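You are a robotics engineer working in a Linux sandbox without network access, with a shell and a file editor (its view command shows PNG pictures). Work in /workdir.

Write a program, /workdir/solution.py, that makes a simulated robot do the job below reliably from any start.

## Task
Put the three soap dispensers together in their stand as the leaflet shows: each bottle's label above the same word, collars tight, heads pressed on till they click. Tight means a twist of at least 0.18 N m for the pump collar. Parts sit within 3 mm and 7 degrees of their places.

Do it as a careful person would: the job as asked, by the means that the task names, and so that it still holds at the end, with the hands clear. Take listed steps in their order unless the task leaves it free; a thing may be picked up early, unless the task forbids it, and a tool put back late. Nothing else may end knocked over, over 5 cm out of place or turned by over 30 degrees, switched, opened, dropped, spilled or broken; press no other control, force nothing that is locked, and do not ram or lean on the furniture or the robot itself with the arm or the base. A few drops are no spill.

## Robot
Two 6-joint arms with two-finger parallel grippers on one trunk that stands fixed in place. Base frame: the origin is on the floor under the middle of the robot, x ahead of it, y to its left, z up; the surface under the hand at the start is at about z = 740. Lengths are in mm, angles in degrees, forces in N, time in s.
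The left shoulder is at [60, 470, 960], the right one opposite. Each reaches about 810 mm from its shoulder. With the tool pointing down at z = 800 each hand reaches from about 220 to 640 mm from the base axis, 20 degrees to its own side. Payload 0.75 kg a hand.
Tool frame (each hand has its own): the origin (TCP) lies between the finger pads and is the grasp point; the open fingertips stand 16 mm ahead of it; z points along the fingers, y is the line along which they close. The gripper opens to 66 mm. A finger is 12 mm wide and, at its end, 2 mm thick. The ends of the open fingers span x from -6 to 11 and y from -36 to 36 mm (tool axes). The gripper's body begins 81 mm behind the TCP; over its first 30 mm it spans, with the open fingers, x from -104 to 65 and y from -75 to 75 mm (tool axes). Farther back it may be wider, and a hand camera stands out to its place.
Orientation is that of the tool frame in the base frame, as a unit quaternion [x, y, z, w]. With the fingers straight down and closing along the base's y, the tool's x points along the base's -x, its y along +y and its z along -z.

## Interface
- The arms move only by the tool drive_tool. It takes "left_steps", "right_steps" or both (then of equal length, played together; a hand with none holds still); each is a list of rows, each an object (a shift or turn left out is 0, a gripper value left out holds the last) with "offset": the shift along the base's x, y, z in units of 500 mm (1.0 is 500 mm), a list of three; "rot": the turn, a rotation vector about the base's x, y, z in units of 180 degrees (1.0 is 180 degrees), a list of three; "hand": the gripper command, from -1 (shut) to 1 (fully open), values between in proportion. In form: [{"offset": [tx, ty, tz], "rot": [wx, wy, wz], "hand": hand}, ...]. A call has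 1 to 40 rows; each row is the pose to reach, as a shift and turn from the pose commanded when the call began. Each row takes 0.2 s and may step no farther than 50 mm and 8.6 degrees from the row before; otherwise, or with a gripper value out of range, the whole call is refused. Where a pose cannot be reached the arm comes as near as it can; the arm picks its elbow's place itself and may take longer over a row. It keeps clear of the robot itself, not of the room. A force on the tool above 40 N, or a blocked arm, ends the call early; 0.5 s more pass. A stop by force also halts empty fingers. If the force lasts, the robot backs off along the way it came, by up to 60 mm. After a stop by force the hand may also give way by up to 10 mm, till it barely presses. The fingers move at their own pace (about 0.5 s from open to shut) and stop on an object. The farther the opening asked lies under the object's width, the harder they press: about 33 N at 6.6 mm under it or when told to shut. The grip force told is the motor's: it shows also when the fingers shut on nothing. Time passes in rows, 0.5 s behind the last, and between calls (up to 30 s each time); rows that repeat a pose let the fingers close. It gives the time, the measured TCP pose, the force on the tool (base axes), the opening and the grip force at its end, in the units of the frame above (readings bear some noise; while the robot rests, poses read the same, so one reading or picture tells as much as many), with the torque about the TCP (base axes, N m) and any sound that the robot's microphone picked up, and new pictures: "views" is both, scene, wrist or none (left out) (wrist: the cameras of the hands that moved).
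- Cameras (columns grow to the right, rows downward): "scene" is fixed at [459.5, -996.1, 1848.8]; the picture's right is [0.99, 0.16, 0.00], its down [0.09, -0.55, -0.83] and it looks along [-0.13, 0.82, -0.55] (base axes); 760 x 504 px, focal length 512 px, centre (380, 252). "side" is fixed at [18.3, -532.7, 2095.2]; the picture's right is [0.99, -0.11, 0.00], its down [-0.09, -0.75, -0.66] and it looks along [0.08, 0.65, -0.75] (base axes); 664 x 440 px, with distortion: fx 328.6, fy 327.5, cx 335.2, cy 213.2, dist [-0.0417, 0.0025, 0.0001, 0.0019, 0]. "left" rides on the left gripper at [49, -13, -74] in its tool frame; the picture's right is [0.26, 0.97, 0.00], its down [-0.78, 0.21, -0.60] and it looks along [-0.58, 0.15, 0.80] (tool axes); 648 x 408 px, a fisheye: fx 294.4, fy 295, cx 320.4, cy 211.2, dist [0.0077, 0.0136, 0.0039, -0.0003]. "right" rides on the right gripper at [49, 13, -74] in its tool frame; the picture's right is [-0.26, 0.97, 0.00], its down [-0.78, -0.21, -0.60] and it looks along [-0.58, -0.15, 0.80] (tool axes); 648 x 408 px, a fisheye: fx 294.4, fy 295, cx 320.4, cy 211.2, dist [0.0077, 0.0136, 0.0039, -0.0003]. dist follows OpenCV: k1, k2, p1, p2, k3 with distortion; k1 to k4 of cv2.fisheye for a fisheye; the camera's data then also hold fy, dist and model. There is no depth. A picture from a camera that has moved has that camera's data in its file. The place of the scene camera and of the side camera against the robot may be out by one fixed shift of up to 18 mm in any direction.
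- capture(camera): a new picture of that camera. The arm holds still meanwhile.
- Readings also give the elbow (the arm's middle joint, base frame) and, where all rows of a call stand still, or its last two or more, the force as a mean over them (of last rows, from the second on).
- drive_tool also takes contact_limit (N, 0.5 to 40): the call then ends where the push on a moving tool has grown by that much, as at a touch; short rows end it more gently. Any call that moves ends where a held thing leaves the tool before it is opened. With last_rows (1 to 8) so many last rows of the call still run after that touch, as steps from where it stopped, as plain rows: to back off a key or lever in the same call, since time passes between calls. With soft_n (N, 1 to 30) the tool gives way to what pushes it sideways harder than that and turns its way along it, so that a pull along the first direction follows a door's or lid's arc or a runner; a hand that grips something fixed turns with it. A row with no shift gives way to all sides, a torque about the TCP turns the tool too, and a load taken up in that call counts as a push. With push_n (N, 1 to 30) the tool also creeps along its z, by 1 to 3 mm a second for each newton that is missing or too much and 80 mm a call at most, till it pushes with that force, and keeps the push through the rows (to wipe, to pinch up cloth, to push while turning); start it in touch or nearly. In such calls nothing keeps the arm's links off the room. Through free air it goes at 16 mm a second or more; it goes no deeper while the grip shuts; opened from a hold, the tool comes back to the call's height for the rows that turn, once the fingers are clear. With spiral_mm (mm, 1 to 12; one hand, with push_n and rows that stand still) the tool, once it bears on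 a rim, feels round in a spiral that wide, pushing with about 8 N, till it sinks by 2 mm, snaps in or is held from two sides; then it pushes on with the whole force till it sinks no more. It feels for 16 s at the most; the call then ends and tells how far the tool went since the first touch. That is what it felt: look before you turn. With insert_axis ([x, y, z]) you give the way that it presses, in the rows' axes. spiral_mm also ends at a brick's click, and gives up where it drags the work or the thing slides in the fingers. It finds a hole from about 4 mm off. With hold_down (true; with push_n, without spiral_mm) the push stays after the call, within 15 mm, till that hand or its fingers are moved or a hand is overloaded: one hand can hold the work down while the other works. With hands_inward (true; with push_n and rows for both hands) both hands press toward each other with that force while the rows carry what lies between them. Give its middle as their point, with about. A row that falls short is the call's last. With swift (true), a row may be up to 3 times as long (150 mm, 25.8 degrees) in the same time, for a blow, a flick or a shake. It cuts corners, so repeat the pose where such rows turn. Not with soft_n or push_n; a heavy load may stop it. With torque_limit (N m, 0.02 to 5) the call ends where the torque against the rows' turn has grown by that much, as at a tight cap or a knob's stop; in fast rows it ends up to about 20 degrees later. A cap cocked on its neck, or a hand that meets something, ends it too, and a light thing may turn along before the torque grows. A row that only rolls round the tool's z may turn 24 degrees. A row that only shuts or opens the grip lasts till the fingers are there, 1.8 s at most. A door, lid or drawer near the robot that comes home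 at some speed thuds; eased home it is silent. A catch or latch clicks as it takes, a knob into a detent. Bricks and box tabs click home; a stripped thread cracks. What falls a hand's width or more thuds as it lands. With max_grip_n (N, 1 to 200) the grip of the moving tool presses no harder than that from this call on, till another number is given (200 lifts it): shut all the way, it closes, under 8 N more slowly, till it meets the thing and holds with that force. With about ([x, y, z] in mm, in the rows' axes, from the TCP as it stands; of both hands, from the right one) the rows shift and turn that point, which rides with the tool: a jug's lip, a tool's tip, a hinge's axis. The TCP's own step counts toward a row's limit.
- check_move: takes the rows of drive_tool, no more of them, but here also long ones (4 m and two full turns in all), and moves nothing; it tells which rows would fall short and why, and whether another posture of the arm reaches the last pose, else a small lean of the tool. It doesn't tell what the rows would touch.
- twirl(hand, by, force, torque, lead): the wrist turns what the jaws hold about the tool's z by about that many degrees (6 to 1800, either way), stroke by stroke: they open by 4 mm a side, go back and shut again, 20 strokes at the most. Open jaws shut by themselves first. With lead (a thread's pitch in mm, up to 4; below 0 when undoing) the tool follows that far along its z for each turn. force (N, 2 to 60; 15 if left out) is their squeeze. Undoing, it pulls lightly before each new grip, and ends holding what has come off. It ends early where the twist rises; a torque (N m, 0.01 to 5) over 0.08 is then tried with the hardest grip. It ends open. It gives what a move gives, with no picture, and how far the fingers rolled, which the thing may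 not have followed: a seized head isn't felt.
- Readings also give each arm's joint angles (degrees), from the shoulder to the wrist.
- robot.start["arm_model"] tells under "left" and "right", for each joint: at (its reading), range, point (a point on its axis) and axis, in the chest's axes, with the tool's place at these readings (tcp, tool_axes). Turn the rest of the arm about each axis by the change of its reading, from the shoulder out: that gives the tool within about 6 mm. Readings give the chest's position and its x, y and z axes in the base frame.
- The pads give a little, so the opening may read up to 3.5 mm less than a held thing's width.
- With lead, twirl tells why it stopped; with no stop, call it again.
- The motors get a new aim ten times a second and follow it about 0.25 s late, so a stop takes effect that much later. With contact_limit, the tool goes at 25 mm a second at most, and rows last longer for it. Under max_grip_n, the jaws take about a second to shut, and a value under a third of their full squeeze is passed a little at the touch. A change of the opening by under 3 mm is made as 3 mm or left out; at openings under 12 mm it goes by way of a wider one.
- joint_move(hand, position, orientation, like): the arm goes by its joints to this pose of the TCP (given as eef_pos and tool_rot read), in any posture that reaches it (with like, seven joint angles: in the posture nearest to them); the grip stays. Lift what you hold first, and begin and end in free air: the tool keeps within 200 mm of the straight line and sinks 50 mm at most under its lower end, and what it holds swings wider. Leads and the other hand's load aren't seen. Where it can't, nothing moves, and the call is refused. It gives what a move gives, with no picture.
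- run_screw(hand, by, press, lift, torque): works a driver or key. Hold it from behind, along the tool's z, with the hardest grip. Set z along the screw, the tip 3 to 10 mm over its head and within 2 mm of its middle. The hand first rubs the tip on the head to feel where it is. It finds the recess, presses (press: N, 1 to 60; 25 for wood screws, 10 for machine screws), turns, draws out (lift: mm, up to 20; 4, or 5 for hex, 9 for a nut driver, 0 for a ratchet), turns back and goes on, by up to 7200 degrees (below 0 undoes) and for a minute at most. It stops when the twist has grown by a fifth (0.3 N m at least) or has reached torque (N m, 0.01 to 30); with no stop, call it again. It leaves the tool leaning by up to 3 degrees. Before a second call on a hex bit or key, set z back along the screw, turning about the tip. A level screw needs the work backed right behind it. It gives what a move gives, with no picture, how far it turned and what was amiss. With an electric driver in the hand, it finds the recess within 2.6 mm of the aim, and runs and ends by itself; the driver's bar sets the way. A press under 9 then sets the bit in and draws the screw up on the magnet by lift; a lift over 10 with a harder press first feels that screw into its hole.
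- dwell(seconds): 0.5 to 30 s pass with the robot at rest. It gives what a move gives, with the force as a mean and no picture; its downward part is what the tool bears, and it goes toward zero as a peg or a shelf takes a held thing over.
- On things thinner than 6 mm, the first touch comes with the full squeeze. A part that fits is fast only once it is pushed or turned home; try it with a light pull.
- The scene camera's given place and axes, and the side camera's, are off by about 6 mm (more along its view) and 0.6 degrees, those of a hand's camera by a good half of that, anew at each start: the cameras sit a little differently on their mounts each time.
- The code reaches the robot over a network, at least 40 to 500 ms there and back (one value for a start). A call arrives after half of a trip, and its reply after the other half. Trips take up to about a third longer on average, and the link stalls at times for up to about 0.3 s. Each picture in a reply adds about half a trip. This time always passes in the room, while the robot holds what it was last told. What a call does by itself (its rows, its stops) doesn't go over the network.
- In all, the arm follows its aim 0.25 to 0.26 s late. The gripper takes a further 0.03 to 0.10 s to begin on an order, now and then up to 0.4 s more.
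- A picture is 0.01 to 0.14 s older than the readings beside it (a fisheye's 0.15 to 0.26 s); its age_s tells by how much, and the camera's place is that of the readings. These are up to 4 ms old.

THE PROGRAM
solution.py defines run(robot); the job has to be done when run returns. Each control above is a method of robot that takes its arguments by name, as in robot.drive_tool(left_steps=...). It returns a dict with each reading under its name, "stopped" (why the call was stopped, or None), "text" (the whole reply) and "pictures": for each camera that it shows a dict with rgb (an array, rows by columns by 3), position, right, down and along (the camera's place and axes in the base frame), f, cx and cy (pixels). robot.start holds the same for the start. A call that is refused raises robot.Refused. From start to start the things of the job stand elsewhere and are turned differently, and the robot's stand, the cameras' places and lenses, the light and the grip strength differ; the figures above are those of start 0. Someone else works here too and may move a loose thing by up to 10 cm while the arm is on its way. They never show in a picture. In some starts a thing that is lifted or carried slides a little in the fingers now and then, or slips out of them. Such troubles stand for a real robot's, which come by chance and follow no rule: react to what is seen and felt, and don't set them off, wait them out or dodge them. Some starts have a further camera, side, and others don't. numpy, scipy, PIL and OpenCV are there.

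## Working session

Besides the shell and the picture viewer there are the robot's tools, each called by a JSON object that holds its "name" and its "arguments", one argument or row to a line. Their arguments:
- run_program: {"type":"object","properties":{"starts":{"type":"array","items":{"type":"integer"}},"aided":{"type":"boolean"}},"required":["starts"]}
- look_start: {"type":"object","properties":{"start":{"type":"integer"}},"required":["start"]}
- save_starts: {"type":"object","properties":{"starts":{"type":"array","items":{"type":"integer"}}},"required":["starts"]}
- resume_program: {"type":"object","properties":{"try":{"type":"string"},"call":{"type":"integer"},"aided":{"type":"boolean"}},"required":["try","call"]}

Start 0 reads:
clock: 0.0
left_eef_pos: [316.9, 156.4, 1072.0]
left_tool_rot: [0.001, 1.0, 0.006, -0.005]
left_ft_force: [-0.2, -0.2, 0.3]
left_wrist_torque: [0.02, -0.01, 0.01]
left_opening: 66.0
left_grip_force: 0.1
left_joint angles: [50.7, 9.8, 0.0, 75.2, 0.0, 95.9, 50.5]
left_elbow: [129.1, 384.9, 1245.0]
right_eef_pos: [273.2, -93.3, 1080.9]
right_tool_rot: [-0.002, 1.0, -0.007, -0.003]
right_ft_force: [-0.5, -0.3, -0.6]
right_wrist_torque: [0.03, -0.01, 0.0]
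right_opening: 66.0
right_grip_force: 0.0
right_joint angles: [60.5, 15.9, 0.0, 64.7, 0.0, 100.2, 60.3]
right_elbow: [129.2, -347.9, 1232.0]
chest position: [-0.2, -0.2, 960.0]
chest axes: [[1.0, 0.0004, 0.0], [-0.0004, 1.0, 0.0], [0.0, 0.0, 1.0]]
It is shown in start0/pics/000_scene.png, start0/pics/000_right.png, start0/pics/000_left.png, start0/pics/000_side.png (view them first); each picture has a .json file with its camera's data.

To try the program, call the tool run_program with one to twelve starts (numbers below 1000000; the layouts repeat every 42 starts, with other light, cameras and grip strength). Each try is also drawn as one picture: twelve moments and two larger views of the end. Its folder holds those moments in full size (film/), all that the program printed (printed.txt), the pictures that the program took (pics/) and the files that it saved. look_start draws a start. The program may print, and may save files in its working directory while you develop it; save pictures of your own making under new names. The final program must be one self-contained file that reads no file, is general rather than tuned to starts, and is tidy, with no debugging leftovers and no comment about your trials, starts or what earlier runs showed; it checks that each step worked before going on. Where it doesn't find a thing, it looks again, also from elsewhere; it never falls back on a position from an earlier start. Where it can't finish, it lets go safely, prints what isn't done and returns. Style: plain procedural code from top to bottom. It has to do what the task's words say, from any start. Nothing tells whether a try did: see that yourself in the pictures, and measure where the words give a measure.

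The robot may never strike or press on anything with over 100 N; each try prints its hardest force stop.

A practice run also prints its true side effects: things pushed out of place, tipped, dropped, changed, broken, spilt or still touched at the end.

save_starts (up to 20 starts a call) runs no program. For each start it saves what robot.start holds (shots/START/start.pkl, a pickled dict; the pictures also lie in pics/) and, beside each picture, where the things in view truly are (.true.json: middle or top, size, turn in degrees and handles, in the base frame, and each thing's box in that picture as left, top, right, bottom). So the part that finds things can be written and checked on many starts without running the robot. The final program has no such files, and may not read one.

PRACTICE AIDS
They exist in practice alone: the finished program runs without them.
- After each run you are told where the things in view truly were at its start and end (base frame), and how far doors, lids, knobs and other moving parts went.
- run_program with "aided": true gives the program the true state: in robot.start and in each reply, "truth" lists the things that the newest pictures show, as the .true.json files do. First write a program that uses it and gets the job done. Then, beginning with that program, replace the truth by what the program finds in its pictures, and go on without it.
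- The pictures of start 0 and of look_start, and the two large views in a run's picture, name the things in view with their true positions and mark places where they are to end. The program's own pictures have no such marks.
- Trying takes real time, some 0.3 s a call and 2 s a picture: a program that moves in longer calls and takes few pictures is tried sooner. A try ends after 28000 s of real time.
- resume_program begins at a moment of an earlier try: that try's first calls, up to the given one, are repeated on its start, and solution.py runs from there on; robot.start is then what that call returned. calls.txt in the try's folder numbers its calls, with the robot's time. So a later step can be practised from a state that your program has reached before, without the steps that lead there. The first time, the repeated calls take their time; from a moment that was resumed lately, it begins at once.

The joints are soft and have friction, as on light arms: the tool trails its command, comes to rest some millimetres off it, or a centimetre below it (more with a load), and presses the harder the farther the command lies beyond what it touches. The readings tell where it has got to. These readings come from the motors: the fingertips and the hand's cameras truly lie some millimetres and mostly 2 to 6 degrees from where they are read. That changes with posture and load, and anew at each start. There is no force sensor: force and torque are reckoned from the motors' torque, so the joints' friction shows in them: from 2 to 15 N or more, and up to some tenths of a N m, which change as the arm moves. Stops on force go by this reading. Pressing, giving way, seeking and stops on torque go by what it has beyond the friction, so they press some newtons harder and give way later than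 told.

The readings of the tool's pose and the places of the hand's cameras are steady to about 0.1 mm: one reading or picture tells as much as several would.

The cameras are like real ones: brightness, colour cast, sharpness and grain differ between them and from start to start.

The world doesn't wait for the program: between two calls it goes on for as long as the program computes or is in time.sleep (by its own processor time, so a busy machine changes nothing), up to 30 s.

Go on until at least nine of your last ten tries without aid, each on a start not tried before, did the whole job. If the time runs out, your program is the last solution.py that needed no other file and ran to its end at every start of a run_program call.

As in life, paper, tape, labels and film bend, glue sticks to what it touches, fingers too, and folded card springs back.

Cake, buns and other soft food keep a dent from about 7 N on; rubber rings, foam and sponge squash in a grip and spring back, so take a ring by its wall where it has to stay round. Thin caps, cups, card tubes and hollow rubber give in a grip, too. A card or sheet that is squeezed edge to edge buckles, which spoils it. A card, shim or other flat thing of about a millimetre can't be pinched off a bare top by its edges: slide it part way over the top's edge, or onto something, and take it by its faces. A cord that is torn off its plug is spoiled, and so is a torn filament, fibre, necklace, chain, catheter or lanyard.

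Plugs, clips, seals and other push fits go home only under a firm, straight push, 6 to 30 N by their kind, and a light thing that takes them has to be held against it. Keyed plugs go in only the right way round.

```bash
cd /workdir; ls -laR . | head -50; for f in start0/pics/*.json; do echo $f; cat $f; echo; done; nproc; python3 -c "import cv2, scipy, numpy; print(cv2.__version__, scipy.__version__, numpy.__version__)"
```

```text
.:
total 16
drwxr-xr-x  4 agent agent 4096 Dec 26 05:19 .
drwxr-xr-x 22 root  root  4096 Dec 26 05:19 ..
drwxr-xr-x  2 agent agent 4096 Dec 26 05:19 pics
drwxr-xr-x  3 agent agent 4096 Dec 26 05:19 start0

./pics:
total 8
drwxr-xr-x 2 agent agent 4096 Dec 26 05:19 .
drwxr-xr-x 4 agent agent 4096 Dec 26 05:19 ..

./start0:
total 12
drwxr-xr-x 3 agent agent 4096 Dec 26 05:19 .
drwxr-xr-x 4 agent agent 4096 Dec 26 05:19 ..
drwxr-xr-x 2 agent agent 4096 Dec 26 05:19 pics

./start0/pics:
total 1760
drwxr-xr-x 2 agent agent   4096 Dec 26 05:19 .
drwxr-xr-x 3 agent agent   4096 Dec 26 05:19 ..
-rw-r--r-- 1 agent agent    272 Jan  1  1970 000_left.json
-rw-r--r-- 1 agent agent 353689 Jan  1  1970 000_left.png
-rw-r--r-- 1 agent agent    274 Jan  1  1970 000_right.json
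-rw-r--r-- 1 agent agent 381620 Jan  1  1970 000_right.png
-rw-r--r-- 1 agent agent    193 Jan  1  1970 000_scene.json
-rw-r--r-- 1 agent agent 597459 Jan  1  1970 000_scene.png
-rw-r--r-- 1 agent agent    273 Jan  1  1970 000_side.json
-rw-r--r-- 1 agent agent 437500 Jan  1  1970 000_side.png
start0/pics/000_left.json
{"position": [268.4, 142.5, 1146.3], "right": [-0.2537, 0.9672, 0.0134], "down": [0.7815, 0.1967, 0.5922], "along": [0.5701, 0.1607, -0.8057], "f": 294.4, "cx": 320.4, "cy": 211.2, "fy": 295.0, "dist": [0.0077, 0.0136, 0.0039, -0.0003], "model": "fisheye", "age_s": 0.166}
start0/pics/000_right.json
{"position": [225.5, -79.7, 1154.8], "right": [0.2523, 0.9675, -0.0143], "down": [0.7795, -0.1944, 0.5954], "along": [0.5733, -0.1614, -0.8033], "f": 294.4, "cx": 320.4, "cy": 211.2, "fy": 295.0, "dist": [0.0077, 0.0136, 0.0039, -0.0003], "model": "fisheye", "age_s": 0.192}
start0/pics/000_scene.json
{"position": [459.5, -996.1, 1848.8], "right": [0.9878, 0.156, 0.0], "down": [0.0862, -0.5456, -0.8336], "along": [-0.13, 0.8234, -0.5524], "f": 511.6, "cx": 380.0, "cy": 252.0, "age_s": 0.014}
start0/pics/000_side.json
{"position": [18.3, -532.7, 2095.2], "right": [0.9935, -0.1139, 0.0], "down": [-0.0857, -0.7471, -0.6592], "along": [0.0751, 0.6549, -0.752], "f": 328.6, "cx": 335.2, "cy": 213.2, "fy": 327.5, "dist": [-0.0417, 0.0025, 0.0001, 0.0019, 0], "model": "radial", "age_s": 0.043}
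2
4.12.0 1.16.1 2.3.5
```

View /workdir/start0/pics/000_scene.png

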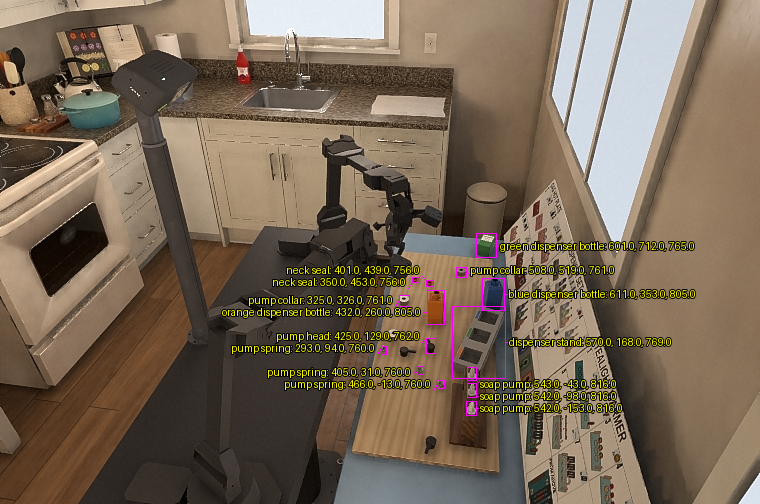

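View /workdir/start0/pics/000_right.png

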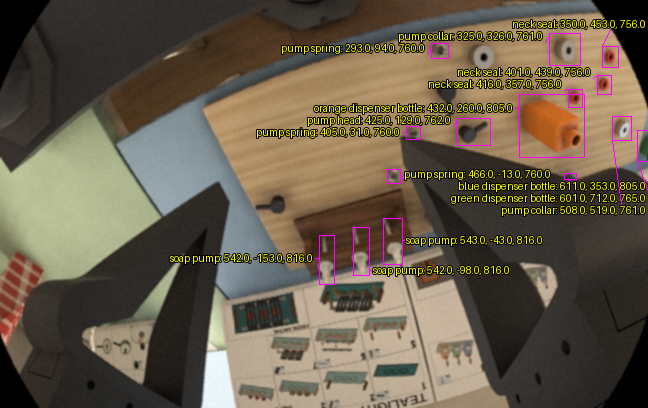

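View /workdir/start0/pics/000_left.png

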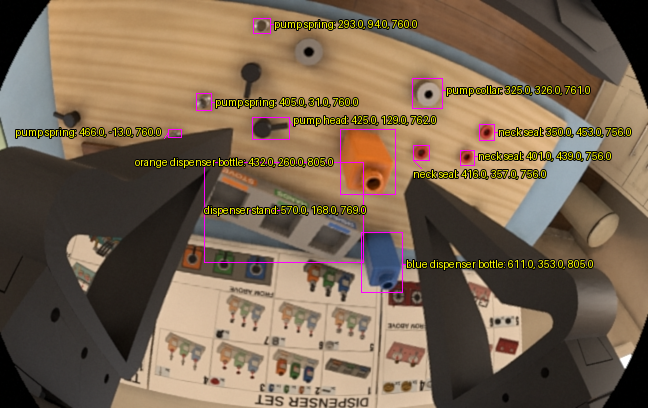

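View /workdir/start0/pics/000_side.png

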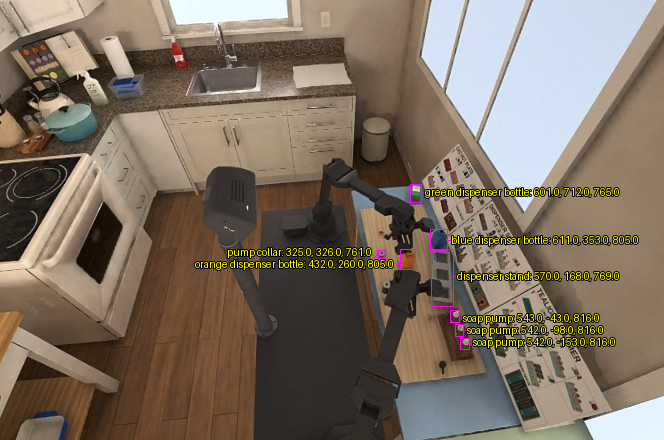

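{"name": "save_starts", "arguments": {
  "starts": [0,1,2,3,4,5,6,7,8,9,10,11,12,13,14,15,16,17,18,19]
}}

```text
shots/0: start.pkl, pics/000_scene.true.json, pics/000_right.true.json, pics/000_left.true.json, pics/000_side.true.json
shots/1: start.pkl, pics/000_scene.true.json, pics/000_right.true.json, pics/000_left.true.json, pics/000_side.true.json
shots/2: start.pkl, pics/000_scene.true.json, pics/000_right.true.json, pics/000_left.true.json, pics/000_side.true.json
shots/3: start.pkl, pics/000_scene.true.json, pics/000_right.true.json, pics/000_left.true.json, pics/000_side.true.json
shots/4: start.pkl, pics/000_scene.true.json, pics/000_right.true.json, pics/000_left.true.json, pics/000_side.true.json
shots/5: start.pkl, pics/000_scene.true.json, pics/000_right.true.json, pics/000_left.true.json, pics/000_side.true.json
shots/6: start.pkl, pics/000_scene.true.json, pics/000_right.true.json, pics/000_left.true.json, pics/000_side.true.json
shots/7: start.pkl, pics/000_scene.true.json, pics/000_right.true.json, pics/000_left.true.json, pics/000_side.true.json
shots/8: start.pkl, pics/000_scene.true.json, pics/000_right.true.json, pics/000_left.true.json, pics/000_side.true.json
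shots/9: start.pkl, pics/000_scene.true.json, pics/000_right.true.json, pics/000_left.true.json, pics/000_side.true.json
shots/10: start.pkl, pics/000_scene.true.json, pics/000_right.true.json, pics/000_left.true.json, pics/000_side.true.json
shots/11: start.pkl, pics/000_scene.true.json, pics/000_right.true.json, pics/000_left.true.json, pics/000_side.true.json
shots/12: start.pkl, pics/000_scene.true.json, pics/000_right.true.json, pics/000_left.true.json, pics/000_side.true.json
shots/13: start.pkl, pics/000_scene.true.json, pics/000_right.true.json, pics/000_left.true.json, pics/000_side.true.json
shots/14: start.pkl, pics/000_scene.true.json, pics/000_right.true.json, pics/000_left.true.json, pics/000_side.true.json
shots/15: start.pkl, pics/000_scene.true.json, pics/000_right.true.json, pics/000_left.true.json, pics/000_side.true.json
shots/16: start.pkl, pics/000_scene.true.json, pics/000_right.true.json, pics/000_left.true.json, pics/000_side.true.json
shots/17: start.pkl, pics/000_scene.true.json, pics/000_right.true.json, pics/000_left.true.json, pics/000_side.true.json
shots/18: start.pkl, pics/000_scene.true.json, pics/000_right.true.json, pics/000_left.true.json, pics/000_side.true.json
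shots/19: start.pkl, pics/000_scene.true.json, pics/000_right.true.json, pics/000_left.true.json, pics/000_side.true.json
```

{"name": "look_start", "arguments": {
  "start": 1
}}

```text
clock: 0.0
left_eef_pos: [323.6, 141.5, 1026.8]
left_tool_rot: [0.001, 1.0, 0.005, -0.005]
left_ft_force: [-0.8, 0.8, 0.3]
left_wrist_torque: [-0.03, -0.02, 0.02]
left_opening: 66.0
left_grip_force: 0.1
left_joint angles: [51.3, 12.8, 0.0, 79.7, 0.1, 88.4, 51.0]
left_elbow: [138.2, 373.0, 1238.9]
right_eef_pos: [315.0, -159.6, 1083.1]
right_tool_rot: [-0.003, 1.0, -0.007, -0.004]
right_ft_force: [-0.4, -0.4, 0.0]
right_wrist_torque: [0.03, 0.03, -0.01]
right_opening: 66.0
right_grip_force: 0.0
right_joint angles: [50.6, 9.3, 0.0, 73.8, -0.1, 97.9, 50.3]
right_elbow: [128.1, -387.0, 1246.1]
chest position: [-0.1, -0.0, 960.1]
chest axes: [[1.0, 0.0004, 0.0], [-0.0004, 1.0, 0.0], [0.0, 0.0, 1.0]]
pictures: runs/002_start1/pics/000_scene.png, runs/002_start1/pics/000_right.png, runs/002_start1/pics/000_left.png, runs/002_start1/pics/000_side.png
```

```bash
cd /workdir; ls shots/0 shots/0/pics; for f in shots/0/pics/*.true.json; do echo $f; cat $f; echo; done; python3 -c "
import pickle
d=pickle.load(open('shots/0/start.pkl','rb'))
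for k,v in d.items():
    if k=='pictures':
        for c,p in v.items(): print(c,{a:(b if a!='rgb' else b.shape) for a,b in p.items()})
    else: print(k,repr(v))
"
```

```text
shots/0:
pics
start.pkl

shots/0/pics:
000_left.json
000_left.png
000_left.true.json
000_right.json
000_right.png
000_right.true.json
000_scene.json
000_scene.png
000_scene.true.json
000_side.json
000_side.png
000_side.true.json
shots/0/pics/000_left.true.json
{"time_s": 0.0, "things": [{"name": "dispenser stand", "centre": [570.0, 168.0, 769.0], "size": [270.0, 80.0, 34.0], "yaw": -107.0, "tilt": 0, "foot_top_z": [752.0, 786.0], "box": [204, 162, 363, 262]}, {"name": "blue dispenser bottle", "centre": [611.0, 353.0, 805.0], "size": [50.0, 50.0, 107.0], "yaw": -168.0, "tilt": 0, "foot_top_z": [752.0, 859.0], "box": [361, 232, 402, 292]}, {"name": "neck seal", "centre": [350.0, 453.0, 756.0], "size": [24.0, 24.0, 9.0], "yaw": 12.0, "tilt": 0, "foot_top_z": [752.0, 761.0], "box": [479, 124, 494, 140]}, {"name": "soap pump", "centre": [543.0, -43.0, 816.0], "size": [23.0, 23.0, 105.0], "yaw": -90.0, "tilt": 0, "foot_top_z": [764.0, 869.0]}, {"name": "pump spring", "centre": [293.0, 94.0, 760.0], "size": [18.0, 17.0, 16.0], "yaw": -61.0, "tilt": 0, "foot_top_z": [752.0, 768.0], "box": [253, 18, 270, 33]}, {"name": "green dispenser bottle", "centre": [601.0, 712.0, 765.0], "size": [50.0, 50.0, 107.0], "yaw": -17.0, "tilt": 90, "foot_top_z": [740.0, 790.0]}, {"name": "neck seal", "centre": [416.0, 357.0, 756.0], "size": [24.0, 24.0, 9.0], "yaw": -39.0, "tilt": 0, "foot_top_z": [752.0, 761.0], "box": [413, 145, 429, 160]}, {"name": "soap pump", "centre": [542.0, -98.0, 816.0], "size": [23.0, 23.0, 105.0], "yaw": -90.0, "tilt": 0, "foot_top_z": [764.0, 869.0]}, {"name": "pump spring", "centre": [466.0,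 -13.0, 760.0], "size": [18.0, 17.0, 16.0], "yaw": -67.0, "tilt": 0, "foot_top_z": [752.0, 768.0], "box": [168, 129, 181, 137]}, {"name": "orange dispenser bottle", "centre": [432.0, 260.0, 805.0], "size": [50.0, 50.0, 107.0], "yaw": -178.0, "tilt": 0, "foot_top_z": [752.0, 859.0], "box": [340, 129, 395, 194]}, {"name": "neck seal", "centre": [401.0, 439.0, 756.0], "size": [24.0, 24.0, 9.0], "yaw": -73.0, "tilt": 0, "foot_top_z": [752.0, 761.0], "box": [460, 150, 474, 165]}, {"name": "soap pump", "centre": [542.0, -153.0, 816.0], "size": [23.0, 23.0, 105.0], "yaw": -90.0, "tilt": 0, "foot_top_z": [764.0, 869.0]}, {"name": "pump spring", "centre": [405.0, 31.0, 760.0], "size": [18.0, 17.0, 16.0], "yaw": -5.0, "tilt": 0, "foot_top_z": [752.0, 768.0], "box": [196, 93, 211, 110]}, {"name": "pump collar", "centre": [325.0, 326.0, 761.0], "size": [34.0, 34.0, 18.0], "yaw": -8.0, "tilt": 0, "foot_top_z": [752.0, 770.0], "box": [412, 78, 442, 108]}, {"name": "pump head", "centre": [425.0, 129.0, 762.0], "size": [26.0, 49.0, 21.0], "yaw": -161.0, "tilt": 0, "foot_top_z": [752.0, 773.0], "box": [252, 117, 289, 139]}, {"name": "pump collar", "centre": [508.0, 519.0, 761.0], "size": [34.0, 34.0, 18.0], "yaw": 137.0, "tilt": 0, "foot_top_z": [752.0, 770.0]}]}
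shots/0/pics/000_right.true.json
{"time_s": 0.0, "things": [{"name": "dispenser stand", "centre": [570.0, 168.0, 769.0], "size": [270.0, 80.0, 34.0], "yaw": -107.0, "tilt": 0, "foot_top_z": [752.0, 786.0]}, {"name": "blue dispenser bottle", "centre": [611.0, 353.0, 805.0], "size": [50.0, 50.0, 107.0], "yaw": -168.0, "tilt": 0, "foot_top_z": [752.0, 859.0], "box": [564, 173, 576, 179]}, {"name": "neck seal", "centre": [350.0, 453.0, 756.0], "size": [24.0, 24.0, 9.0], "yaw": 12.0, "tilt": 0, "foot_top_z": [752.0, 761.0], "box": [602, 46, 618, 67]}, {"name": "soap pump", "centre": [543.0, -43.0, 816.0], "size": [23.0, 23.0, 105.0], "yaw": -90.0, "tilt": 0, "foot_top_z": [764.0, 869.0], "box": [383, 218, 402, 264]}, {"name": "pump spring", "centre": [293.0, 94.0, 760.0], "size": [18.0, 17.0, 16.0], "yaw": -61.0, "tilt": 0, "foot_top_z": [752.0, 768.0], "box": [431, 43, 448, 58]}, {"name": "green dispenser bottle", "centre": [601.0, 712.0, 765.0], "size": [50.0, 50.0, 107.0], "yaw": -17.0, "tilt": 90, "foot_top_z": [740.0, 790.0], "box": [637, 130, 666, 161]}, {"name": "neck seal", "centre": [416.0, 357.0, 756.0], "size": [24.0, 24.0, 9.0], "yaw": -39.0, "tilt": 0, "foot_top_z": [752.0, 761.0], "box": [568, 89, 582, 107]}, {"name": "soap pump", "centre": [542.0, -98.0, 816.0], "size": [23.0, 23.0, 105.0], "yaw": -90.0, "tilt": 0, "foot_top_z": [764.0, 869.0], "box": [353, 227, 369, 275]}, {"name": "pump spring", "centre": [466.0, -13.0, 760.0], "size": [18.0, 17.0, 16.0], "yaw": -67.0, "tilt": 0, "foot_top_z": [752.0, 768.0], "box": [387, 169, 400, 183]}, {"name": "orange dispenser bottle", "centre": [432.0, 260.0, 805.0], "size": [50.0, 50.0, 107.0], "yaw": -178.0, "tilt": 0, "foot_top_z": [752.0, 859.0], "box": [519, 94, 584, 157]}, {"name": "neck seal", "centre": [401.0, 439.0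, 756.0], "size": [24.0, 24.0, 9.0], "yaw": -73.0, "tilt": 0, "foot_top_z": [752.0, 761.0], "box": [597, 75, 611, 94]}, {"name": "soap pump", "centre": [542.0, -153.0, 816.0], "size": [23.0, 23.0, 105.0], "yaw": -90.0, "tilt": 0, "foot_top_z": [764.0, 869.0], "box": [319, 235, 334, 284]}, {"name": "pump spring", "centre": [405.0, 31.0, 760.0], "size": [18.0, 17.0, 16.0], "yaw": -5.0, "tilt": 0, "foot_top_z": [752.0, 768.0], "box": [406, 126, 420, 139]}, {"name": "pump collar", "centre": [325.0, 326.0, 761.0], "size": [34.0, 34.0, 18.0], "yaw": -8.0, "tilt": 0, "foot_top_z": [752.0, 770.0], "box": [549, 33, 580, 65]}, {"name": "pump head", "centre": [425.0, 129.0, 762.0], "size": [26.0, 49.0, 21.0], "yaw": -161.0, "tilt": 0, "foot_top_z": [752.0, 773.0], "box": [457, 118, 490, 145]}, {"name": "pump collar", "centre": [508.0, 519.0, 761.0], "size": [34.0, 34.0, 18.0], "yaw": 137.0, "tilt": 0, "foot_top_z": [752.0, 770.0], "box": [612, 116, 631, 140]}]}
shots/0/pics/000_scene.true.json
{"time_s": 0.0, "things": [{"name": "dispenser stand", "centre": [570.0, 168.0, 769.0], "size": [270.0, 80.0, 34.0], "yaw": -107.0, "tilt": 0, "foot_top_z": [752.0, 786.0], "box": [452, 306, 505, 378]}, {"name": "blue dispenser bottle", "centre": [611.0, 353.0, 805.0], "size": [50.0, 50.0, 107.0], "yaw": -168.0, "tilt": 0, "foot_top_z": [752.0, 859.0], "box": [482, 278, 504, 310]}, {"name": "neck seal", "centre": [350.0, 453.0, 756.0], "size": [24.0, 24.0, 9.0], "yaw": 12.0, "tilt": 0, "foot_top_z": [752.0, 761.0], "box": [412, 277, 419, 282]}, {"name": "soap pump", "centre": [543.0, -43.0, 816.0], "size": [23.0, 23.0, 105.0], "yaw": -90.0, "tilt": 0, "foot_top_z": [764.0, 869.0], "box": [467, 367, 476, 380]}, {"name": "pump spring", "centre": [293.0, 94.0, 760.0], "size": [18.0, 17.0, 16.0],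 "yaw": -61.0, "tilt": 0, "foot_top_z": [752.0, 768.0], "box": [381, 346, 386, 354]}, {"name": "green dispenser bottle", "centre": [601.0, 712.0, 765.0], "size": [50.0, 50.0, 107.0], "yaw": -17.0, "tilt": 90, "foot_top_z": [740.0, 790.0], "box": [476, 233, 496, 257]}, {"name": "neck seal", "centre": [416.0, 357.0, 756.0], "size": [24.0, 24.0, 9.0], "yaw": -39.0, "tilt": 0, "foot_top_z": [752.0, 761.0]}, {"name": "soap pump", "centre": [542.0, -98.0, 816.0], "size": [23.0, 23.0, 105.0], "yaw": -90.0, "tilt": 0, "foot_top_z": [764.0, 869.0], "box": [467, 383, 476, 397]}, {"name": "pump spring", "centre": [466.0, -13.0, 760.0], "size": [18.0, 17.0, 16.0], "yaw": -67.0, "tilt": 0, "foot_top_z": [752.0, 768.0], "box": [437, 380, 444, 388]}, {"name": "orange dispenser bottle", "centre": [432.0, 260.0, 805.0], "size": [50.0, 50.0, 107.0], "yaw": -178.0, "tilt": 0, "foot_top_z": [752.0, 859.0], "box": [427, 290, 444, 324]}, {"name": "neck seal", "centre": [401.0, 439.0, 756.0], "size": [24.0, 24.0, 9.0], "yaw": -73.0, "tilt": 0, "foot_top_z": [752.0, 761.0], "box": [426, 280, 433, 286]}, {"name": "soap pump", "centre": [542.0, -153.0, 816.0], "size": [23.0, 23.0, 105.0], "yaw": -90.0, "tilt": 0, "foot_top_z": [764.0, 869.0], "box": [466, 401, 476, 415]}, {"name": "pump spring", "centre": [405.0, 31.0, 760.0], "size": [18.0, 17.0, 16.0], "yaw": -5.0, "tilt": 0, "foot_top_z": [752.0, 768.0], "box": [417, 366, 423, 374]}, {"name": "pump collar", "centre": [325.0, 326.0, 761.0], "size": [34.0, 34.0, 18.0], "yaw": -8.0, "tilt": 0, "foot_top_z": [752.0, 770.0], "box": [399, 295, 409, 306]}, {"name": "pump head", "centre": [425.0, 129.0, 762.0], "size": [26.0, 49.0, 21.0], "yaw": -161.0, "tilt": 0, "foot_top_z": [752.0, 773.0], "box": [426, 338, 435, 353]}, {"name": "pump collar", "centre":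 [508.0, 519.0, 761.0], "size": [34.0, 34.0, 18.0], "yaw": 137.0, "tilt": 0, "foot_top_z": [752.0, 770.0], "box": [456, 267, 466, 277]}]}
shots/0/pics/000_side.true.json
{"time_s": 0.0, "things": [{"name": "dispenser stand", "centre": [570.0, 168.0, 769.0], "size": [270.0, 80.0, 34.0], "yaw": -107.0, "tilt": 0, "foot_top_z": [752.0, 786.0], "box": [431, 249, 453, 306]}, {"name": "blue dispenser bottle", "centre": [611.0, 353.0, 805.0], "size": [50.0, 50.0, 107.0], "yaw": -168.0, "tilt": 0, "foot_top_z": [752.0, 859.0], "box": [430, 229, 447, 250]}, {"name": "neck seal", "centre": [350.0, 453.0, 756.0], "size": [24.0, 24.0, 9.0], "yaw": 12.0, "tilt": 0, "foot_top_z": [752.0, 761.0]}, {"name": "soap pump", "centre": [543.0, -43.0, 816.0], "size": [23.0, 23.0, 105.0], "yaw": -90.0, "tilt": 0, "foot_top_z": [764.0, 869.0], "box": [450, 310, 459, 322]}, {"name": "pump spring", "centre": [293.0, 94.0, 760.0], "size": [18.0, 17.0, 16.0], "yaw": -61.0, "tilt": 0, "foot_top_z": [752.0, 768.0]}, {"name": "green dispenser bottle", "centre": [601.0, 712.0, 765.0], "size": [50.0, 50.0, 107.0], "yaw": -17.0, "tilt": 90, "foot_top_z": [740.0, 790.0], "box": [410, 184, 421, 202]}, {"name": "neck seal", "centre": [416.0, 357.0, 756.0], "size": [24.0, 24.0, 9.0], "yaw": -39.0, "tilt": 0, "foot_top_z": [752.0, 761.0]}, {"name": "soap pump", "centre": [542.0, -98.0, 816.0], "size": [23.0, 23.0, 105.0], "yaw": -90.0, "tilt": 0, "foot_top_z": [764.0, 869.0], "box": [455, 324, 463, 336]}, {"name": "pump spring", "centre": [466.0, -13.0, 760.0], "size": [18.0, 17.0, 16.0], "yaw": -67.0, "tilt": 0, "foot_top_z": [752.0, 768.0]}, {"name": "orange dispenser bottle", "centre": [432.0, 260.0, 805.0], "size": [50.0, 50.0, 107.0], "yaw": -178.0, "tilt": 0, "foot_top_z": [752.0, 859.0], "box": [400, 249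, 415, 269]}, {"name": "neck seal", "centre": [401.0, 439.0, 756.0], "size": [24.0, 24.0, 9.0], "yaw": -73.0, "tilt": 0, "foot_top_z": [752.0, 761.0]}, {"name": "soap pump", "centre": [542.0, -153.0, 816.0], "size": [23.0, 23.0, 105.0], "yaw": -90.0, "tilt": 0, "foot_top_z": [764.0, 869.0], "box": [460, 338, 469, 349]}, {"name": "pump spring", "centre": [405.0, 31.0, 760.0], "size": [18.0, 17.0, 16.0], "yaw": -5.0, "tilt": 0, "foot_top_z": [752.0, 768.0]}, {"name": "pump collar", "centre": [325.0, 326.0, 761.0], "size": [34.0, 34.0, 18.0], "yaw": -8.0, "tilt": 0, "foot_top_z": [752.0, 770.0], "box": [378, 250, 385, 258]}, {"name": "pump head", "centre": [425.0, 129.0, 762.0], "size": [26.0, 49.0, 21.0], "yaw": -161.0, "tilt": 0, "foot_top_z": [752.0, 773.0]}, {"name": "pump collar", "centre": [508.0, 519.0, 761.0], "size": [34.0, 34.0, 18.0], "yaw": 137.0, "tilt": 0, "foot_top_z": [752.0, 770.0]}]}
stopped None
text 'clock: 0.0\nleft_eef_pos: [316.9, 156.4, 1072.0]\nleft_tool_rot: [0.001, 1.0, 0.006, -0.005]\nleft_ft_force: [-0.2, -0.2, 0.3]\nleft_wrist_torque: [0.02, -0.01, 0.01]\nleft_opening: 66.0\nleft_grip_force: 0.1\nleft_joint angles: [50.7, 9.8, 0.0, 75.2, 0.0, 95.9, 50.5]\nleft_elbow: [129.1, 384.9, 1245.0]\nright_eef_pos: [273.2, -93.3, 1080.9]\nright_tool_rot: [-0.002, 1.0, -0.007, -0.003]\nright_ft_force: [-0.5, -0.3, -0.6]\nright_wrist_torque: [0.03, -0.01, 0.0]\nright_opening: 66.0\nright_grip_force: 0.0\nright_joint angles: [60.5, 15.9, 0.0, 64.7, 0.0, 100.2, 60.3]\nright_elbow: [129.2, -347.9, 1232.0]\nchest position: [-0.2, -0.2, 960.0]\nchest axes: [[1.0, 0.0004, 0.0], [-0.0004, 1.0, 0.0], [0.0, 0.0, 1.0]]'
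clock 0.0
left_eef_pos [316.9, 156.4, 1072.0]
left_tool_rot [0.001, 1.0, 0.006, -0.005]
left_ft_force [-0.2, -0.2, 0.3]
left_wrist_torque [0.02, -0.01, 0.01]
left_opening 66.0
left_grip_force 0.1
left_joint angles [50.7, 9.8, 0.0, 75.2, 0.0, 95.9, 50.5]
left_elbow [129.1, 384.9, 1245.0]
right_eef_pos [273.2, -93.3, 1080.9]
right_tool_rot [-0.002, 1.0, -0.007, -0.003]
right_ft_force [-0.5, -0.3, -0.6]
right_wrist_torque [0.03, -0.01, 0.0]
right_opening 66.0
right_grip_force 0.0
right_joint angles [60.5, 15.9, 0.0, 64.7, 0.0, 100.2, 60.3]
right_elbow [129.2, -347.9, 1232.0]
chest position [-0.2, -0.2, 960.0]
chest axes [[1.0, 0.0004, 0.0], [-0.0004, 1.0, 0.0], [0.0, 0.0, 1.0]]
scene {'position': array([ 459.5, -996.1, 1848.8]), 'right': array([0.9878, 0.156 , 0.    ]), 'down': array([ 0.0862, -0.5456, -0.8336]), 'along': array([-0.13  ,  0.8234, -0.5524]), 'f': 511.6, 'cx': 380.0, 'cy': 252.0, 'age_s': 0.014, 'rgb': (504, 760, 3)}
right {'position': array([ 225.5,  -79.7, 1154.8]), 'right': array([ 0.2523,  0.9675, -0.0143]), 'down': array([ 0.7795, -0.1944,  0.5954]), 'along': array([ 0.5733, -0.1614, -0.8033]), 'f': 294.4, 'cx': 320.4, 'cy': 211.2, 'fy': 295.0, 'dist': array([ 0.0077,  0.0136,  0.0039, -0.0003]), 'model': 'fisheye', 'age_s': 0.192, 'rgb': (408, 648, 3)}
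left {'position': array([ 268.4,  142.5, 1146.3]), 'right': array([-0.2537,  0.9672,  0.0134]), 'down': array([0.7815, 0.1967, 0.5922]), 'along': array([ 0.5701,  0.1607, -0.8057]), 'f': 294.4, 'cx': 320.4, 'cy': 211.2, 'fy': 295.0, 'dist': array([ 0.0077,  0.0136,  0.0039, -0.0003]), 'model': 'fisheye', 'age_s': 0.166, 'rgb': (408, 648, 3)}
side {'position': array([  18.3, -532.7, 2095.2]), 'right': array([ 0.9935, -0.1139,  0.    ]), 'down': array([-0.0857, -0.7471, -0.6592]), 'along': array([ 0.0751,  0.6549, -0.752 ]), 'f': 328.6, 'cx': 335.2, 'cy': 213.2, 'fy': 327.5, 'dist': array([-0.0417,  0.0025,  0.0001,  0.0019,  0.    ]), 'model': 'radial', 'age_s': 0.043, 'rgb': (440, 664, 3)}
arm_model {'left': {'at': [50.65, 9.81, 0.0, 75.22, 0.04, 95.88, 50.45], 'range': [[-175.0, 175.0], [-104.0, 70.0], [0.0, 0.0], [2.0, 178.0], [-175.0, 175.0], [-105.0, 126.0], [-175.0, 175.0]], 'point': [[60.0, 470.0, -48.0], [60.0, 470.0, 0.0], [60.0, 470.0, 0.0], [129.6, 385.1, 285.5], [255.9, 231.0, 302.8], [319.1, 154.0, 311.5], [318.0, 155.2, 206.8]], 'axis': [[0.0, 0.0, -1.0], [0.7733, 0.634, 0.0], [0.0, 0.0, 0.0], [0.7733, 0.634, 0.0], [-0.6317, 0.7704, -0.0867], [0.7733, 0.634, -0.0006], [0.0105, -0.0118, 0.9999]], 'slides': [False, False, False, False, False, False, False], 'tcp': [317.1, 156.4, 111.8], 'tool_axes': [[-1.0, 0.0026, 0.0097], [0.0028, 0.9999, 0.0118], [-0.0097, 0.0118, -0.9999]]}, 'right': {'at': [60.53, 15.94, 0.0, 64.74, -0.03, 100.17, 60.27], 'range': [[-175.0, 175.0], [-104.0, 70.0], [0.0, 0.0], [2.0, 178.0], [-175.0, 175.0], [-105.0, 126.0], [-175.0, 175.0]], 'point': [[60.0, -470.0, -48.1], [60.0, -470.0, 0.0], [60.0, -470.0, 0.0], [128.7, -348.4, 272.1], [225.8, -176.6, 304.5], [274.4, -90.7, 320.7], [273.7, -92.1, 215.9]], 'axis': [[0.0, 0.0, 1.0], [-0.8706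, 0.492, 0.0], [0.0, 0.0, 0.0], [-0.8706, 0.492, 0.0], [0.4855, 0.8591, 0.1619], [-0.8705, 0.4921, -0.0006], [-0.0068, -0.0132, -0.9999]], 'slides': [False, False, False, False, False, False, False], 'tcp': [273.1, -93.3, 121.0], 'tool_axes': [[-1.0, -0.0036, 0.0061], [-0.0037, 0.9999, -0.0132], [-0.006, -0.0132, -0.9999]]}}
```

View /workdir/runs/002_start1/pics/000_scene.png

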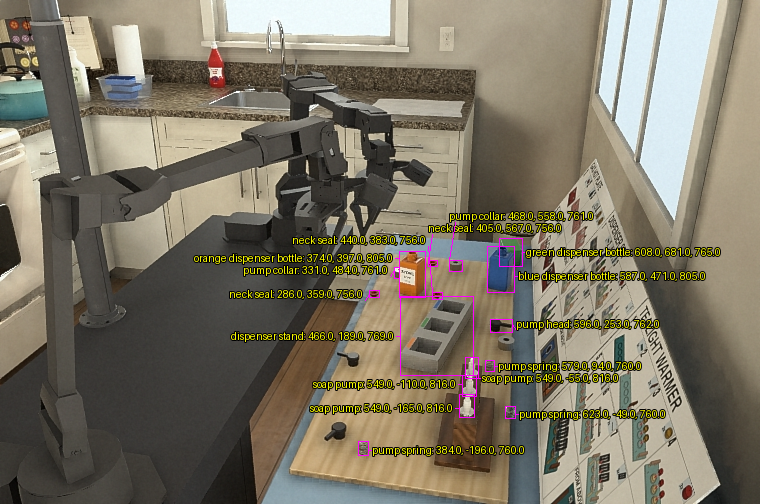

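View /workdir/runs/002_start1/pics/000_left.png

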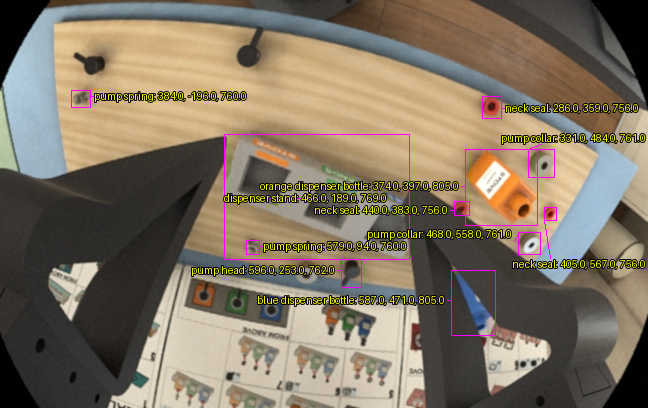

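{"name": "save_starts", "arguments": {
  "starts": [20,21,22,23,24,25,26,27,28,29,30,31,32,33,34,35,36,37,38,39]
}}

```text
shots/20: start.pkl, pics/000_scene.true.json, pics/000_right.true.json, pics/000_left.true.json, pics/000_side.true.json
shots/21: start.pkl, pics/000_scene.true.json, pics/000_right.true.json, pics/000_left.true.json, pics/000_side.true.json
shots/22: start.pkl, pics/000_scene.true.json, pics/000_right.true.json, pics/000_left.true.json, pics/000_side.true.json
shots/23: start.pkl, pics/000_scene.true.json, pics/000_right.true.json, pics/000_left.true.json, pics/000_side.true.json
shots/24: start.pkl, pics/000_scene.true.json, pics/000_right.true.json, pics/000_left.true.json, pics/000_side.true.json
shots/25: start.pkl, pics/000_scene.true.json, pics/000_right.true.json, pics/000_left.true.json, pics/000_side.true.json
shots/26: start.pkl, pics/000_scene.true.json, pics/000_right.true.json, pics/000_left.true.json, pics/000_side.true.json
shots/27: start.pkl, pics/000_scene.true.json, pics/000_right.true.json, pics/000_left.true.json, pics/000_side.true.json
shots/28: start.pkl, pics/000_scene.true.json, pics/000_right.true.json, pics/000_left.true.json, pics/000_side.true.json
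shots/29: start.pkl, pics/000_scene.true.json, pics/000_right.true.json, pics/000_left.true.json, pics/000_side.true.json
shots/30: start.pkl, pics/000_scene.true.json, pics/000_right.true.json, pics/000_left.true.json, pics/000_side.true.json
shots/31: start.pkl, pics/000_scene.true.json, pics/000_right.true.json, pics/000_left.true.json, pics/000_side.true.json
shots/32: start.pkl, pics/000_scene.true.json, pics/000_right.true.json, pics/000_left.true.json, pics/000_side.true.json
shots/33: start.pkl, pics/000_scene.true.json, pics/000_right.true.json, pics/000_left.true.json, pics/000_side.true.json
shots/34: start.pkl, pics/000_scene.true.json, pics/000_right.true.json, pics/000_left.true.json, pics/000_side.true.json
shots/35: start.pkl, pics/000_scene.true.json, pics/000_right.true.json, pics/000_left.true.json, pics/000_side.true.json
shots/36: start.pkl, pics/000_scene.true.json, pics/000_right.true.json, pics/000_left.true.json, pics/000_side.true.json
shots/37: start.pkl, pics/000_scene.true.json, pics/000_right.true.json, pics/000_left.true.json, pics/000_side.true.json
shots/38: start.pkl, pics/000_scene.true.json, pics/000_right.true.json, pics/000_left.true.json, pics/000_side.true.json
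shots/39: start.pkl, pics/000_scene.true.json, pics/000_right.true.json, pics/000_left.true.json, pics/000_side.true.json
```

{"name": "save_starts", "arguments": {
  "starts": [40,41,42,43,44,45,84,85]
}}

```text
shots/40: start.pkl, pics/000_scene.true.json, pics/000_right.true.json, pics/000_left.true.json, pics/000_side.true.json
shots/41: start.pkl, pics/000_scene.true.json, pics/000_right.true.json, pics/000_left.true.json, pics/000_side.true.json
shots/42: start.pkl, pics/000_scene.true.json, pics/000_right.true.json, pics/000_left.true.json, pics/000_side.true.json
shots/43: start.pkl, pics/000_scene.true.json, pics/000_right.true.json, pics/000_left.true.json, pics/000_side.true.json
shots/44: start.pkl, pics/000_scene.true.json, pics/000_right.true.json, pics/000_left.true.json, pics/000_side.true.json
shots/45: start.pkl, pics/000_scene.true.json, pics/000_right.true.json, pics/000_left.true.json, pics/000_side.true.json
shots/84: start.pkl, pics/000_scene.true.json, pics/000_right.true.json, pics/000_left.true.json, pics/000_side.true.json
shots/85: start.pkl, pics/000_scene.true.json, pics/000_right.true.json, pics/000_left.true.json, pics/000_side.true.json
```

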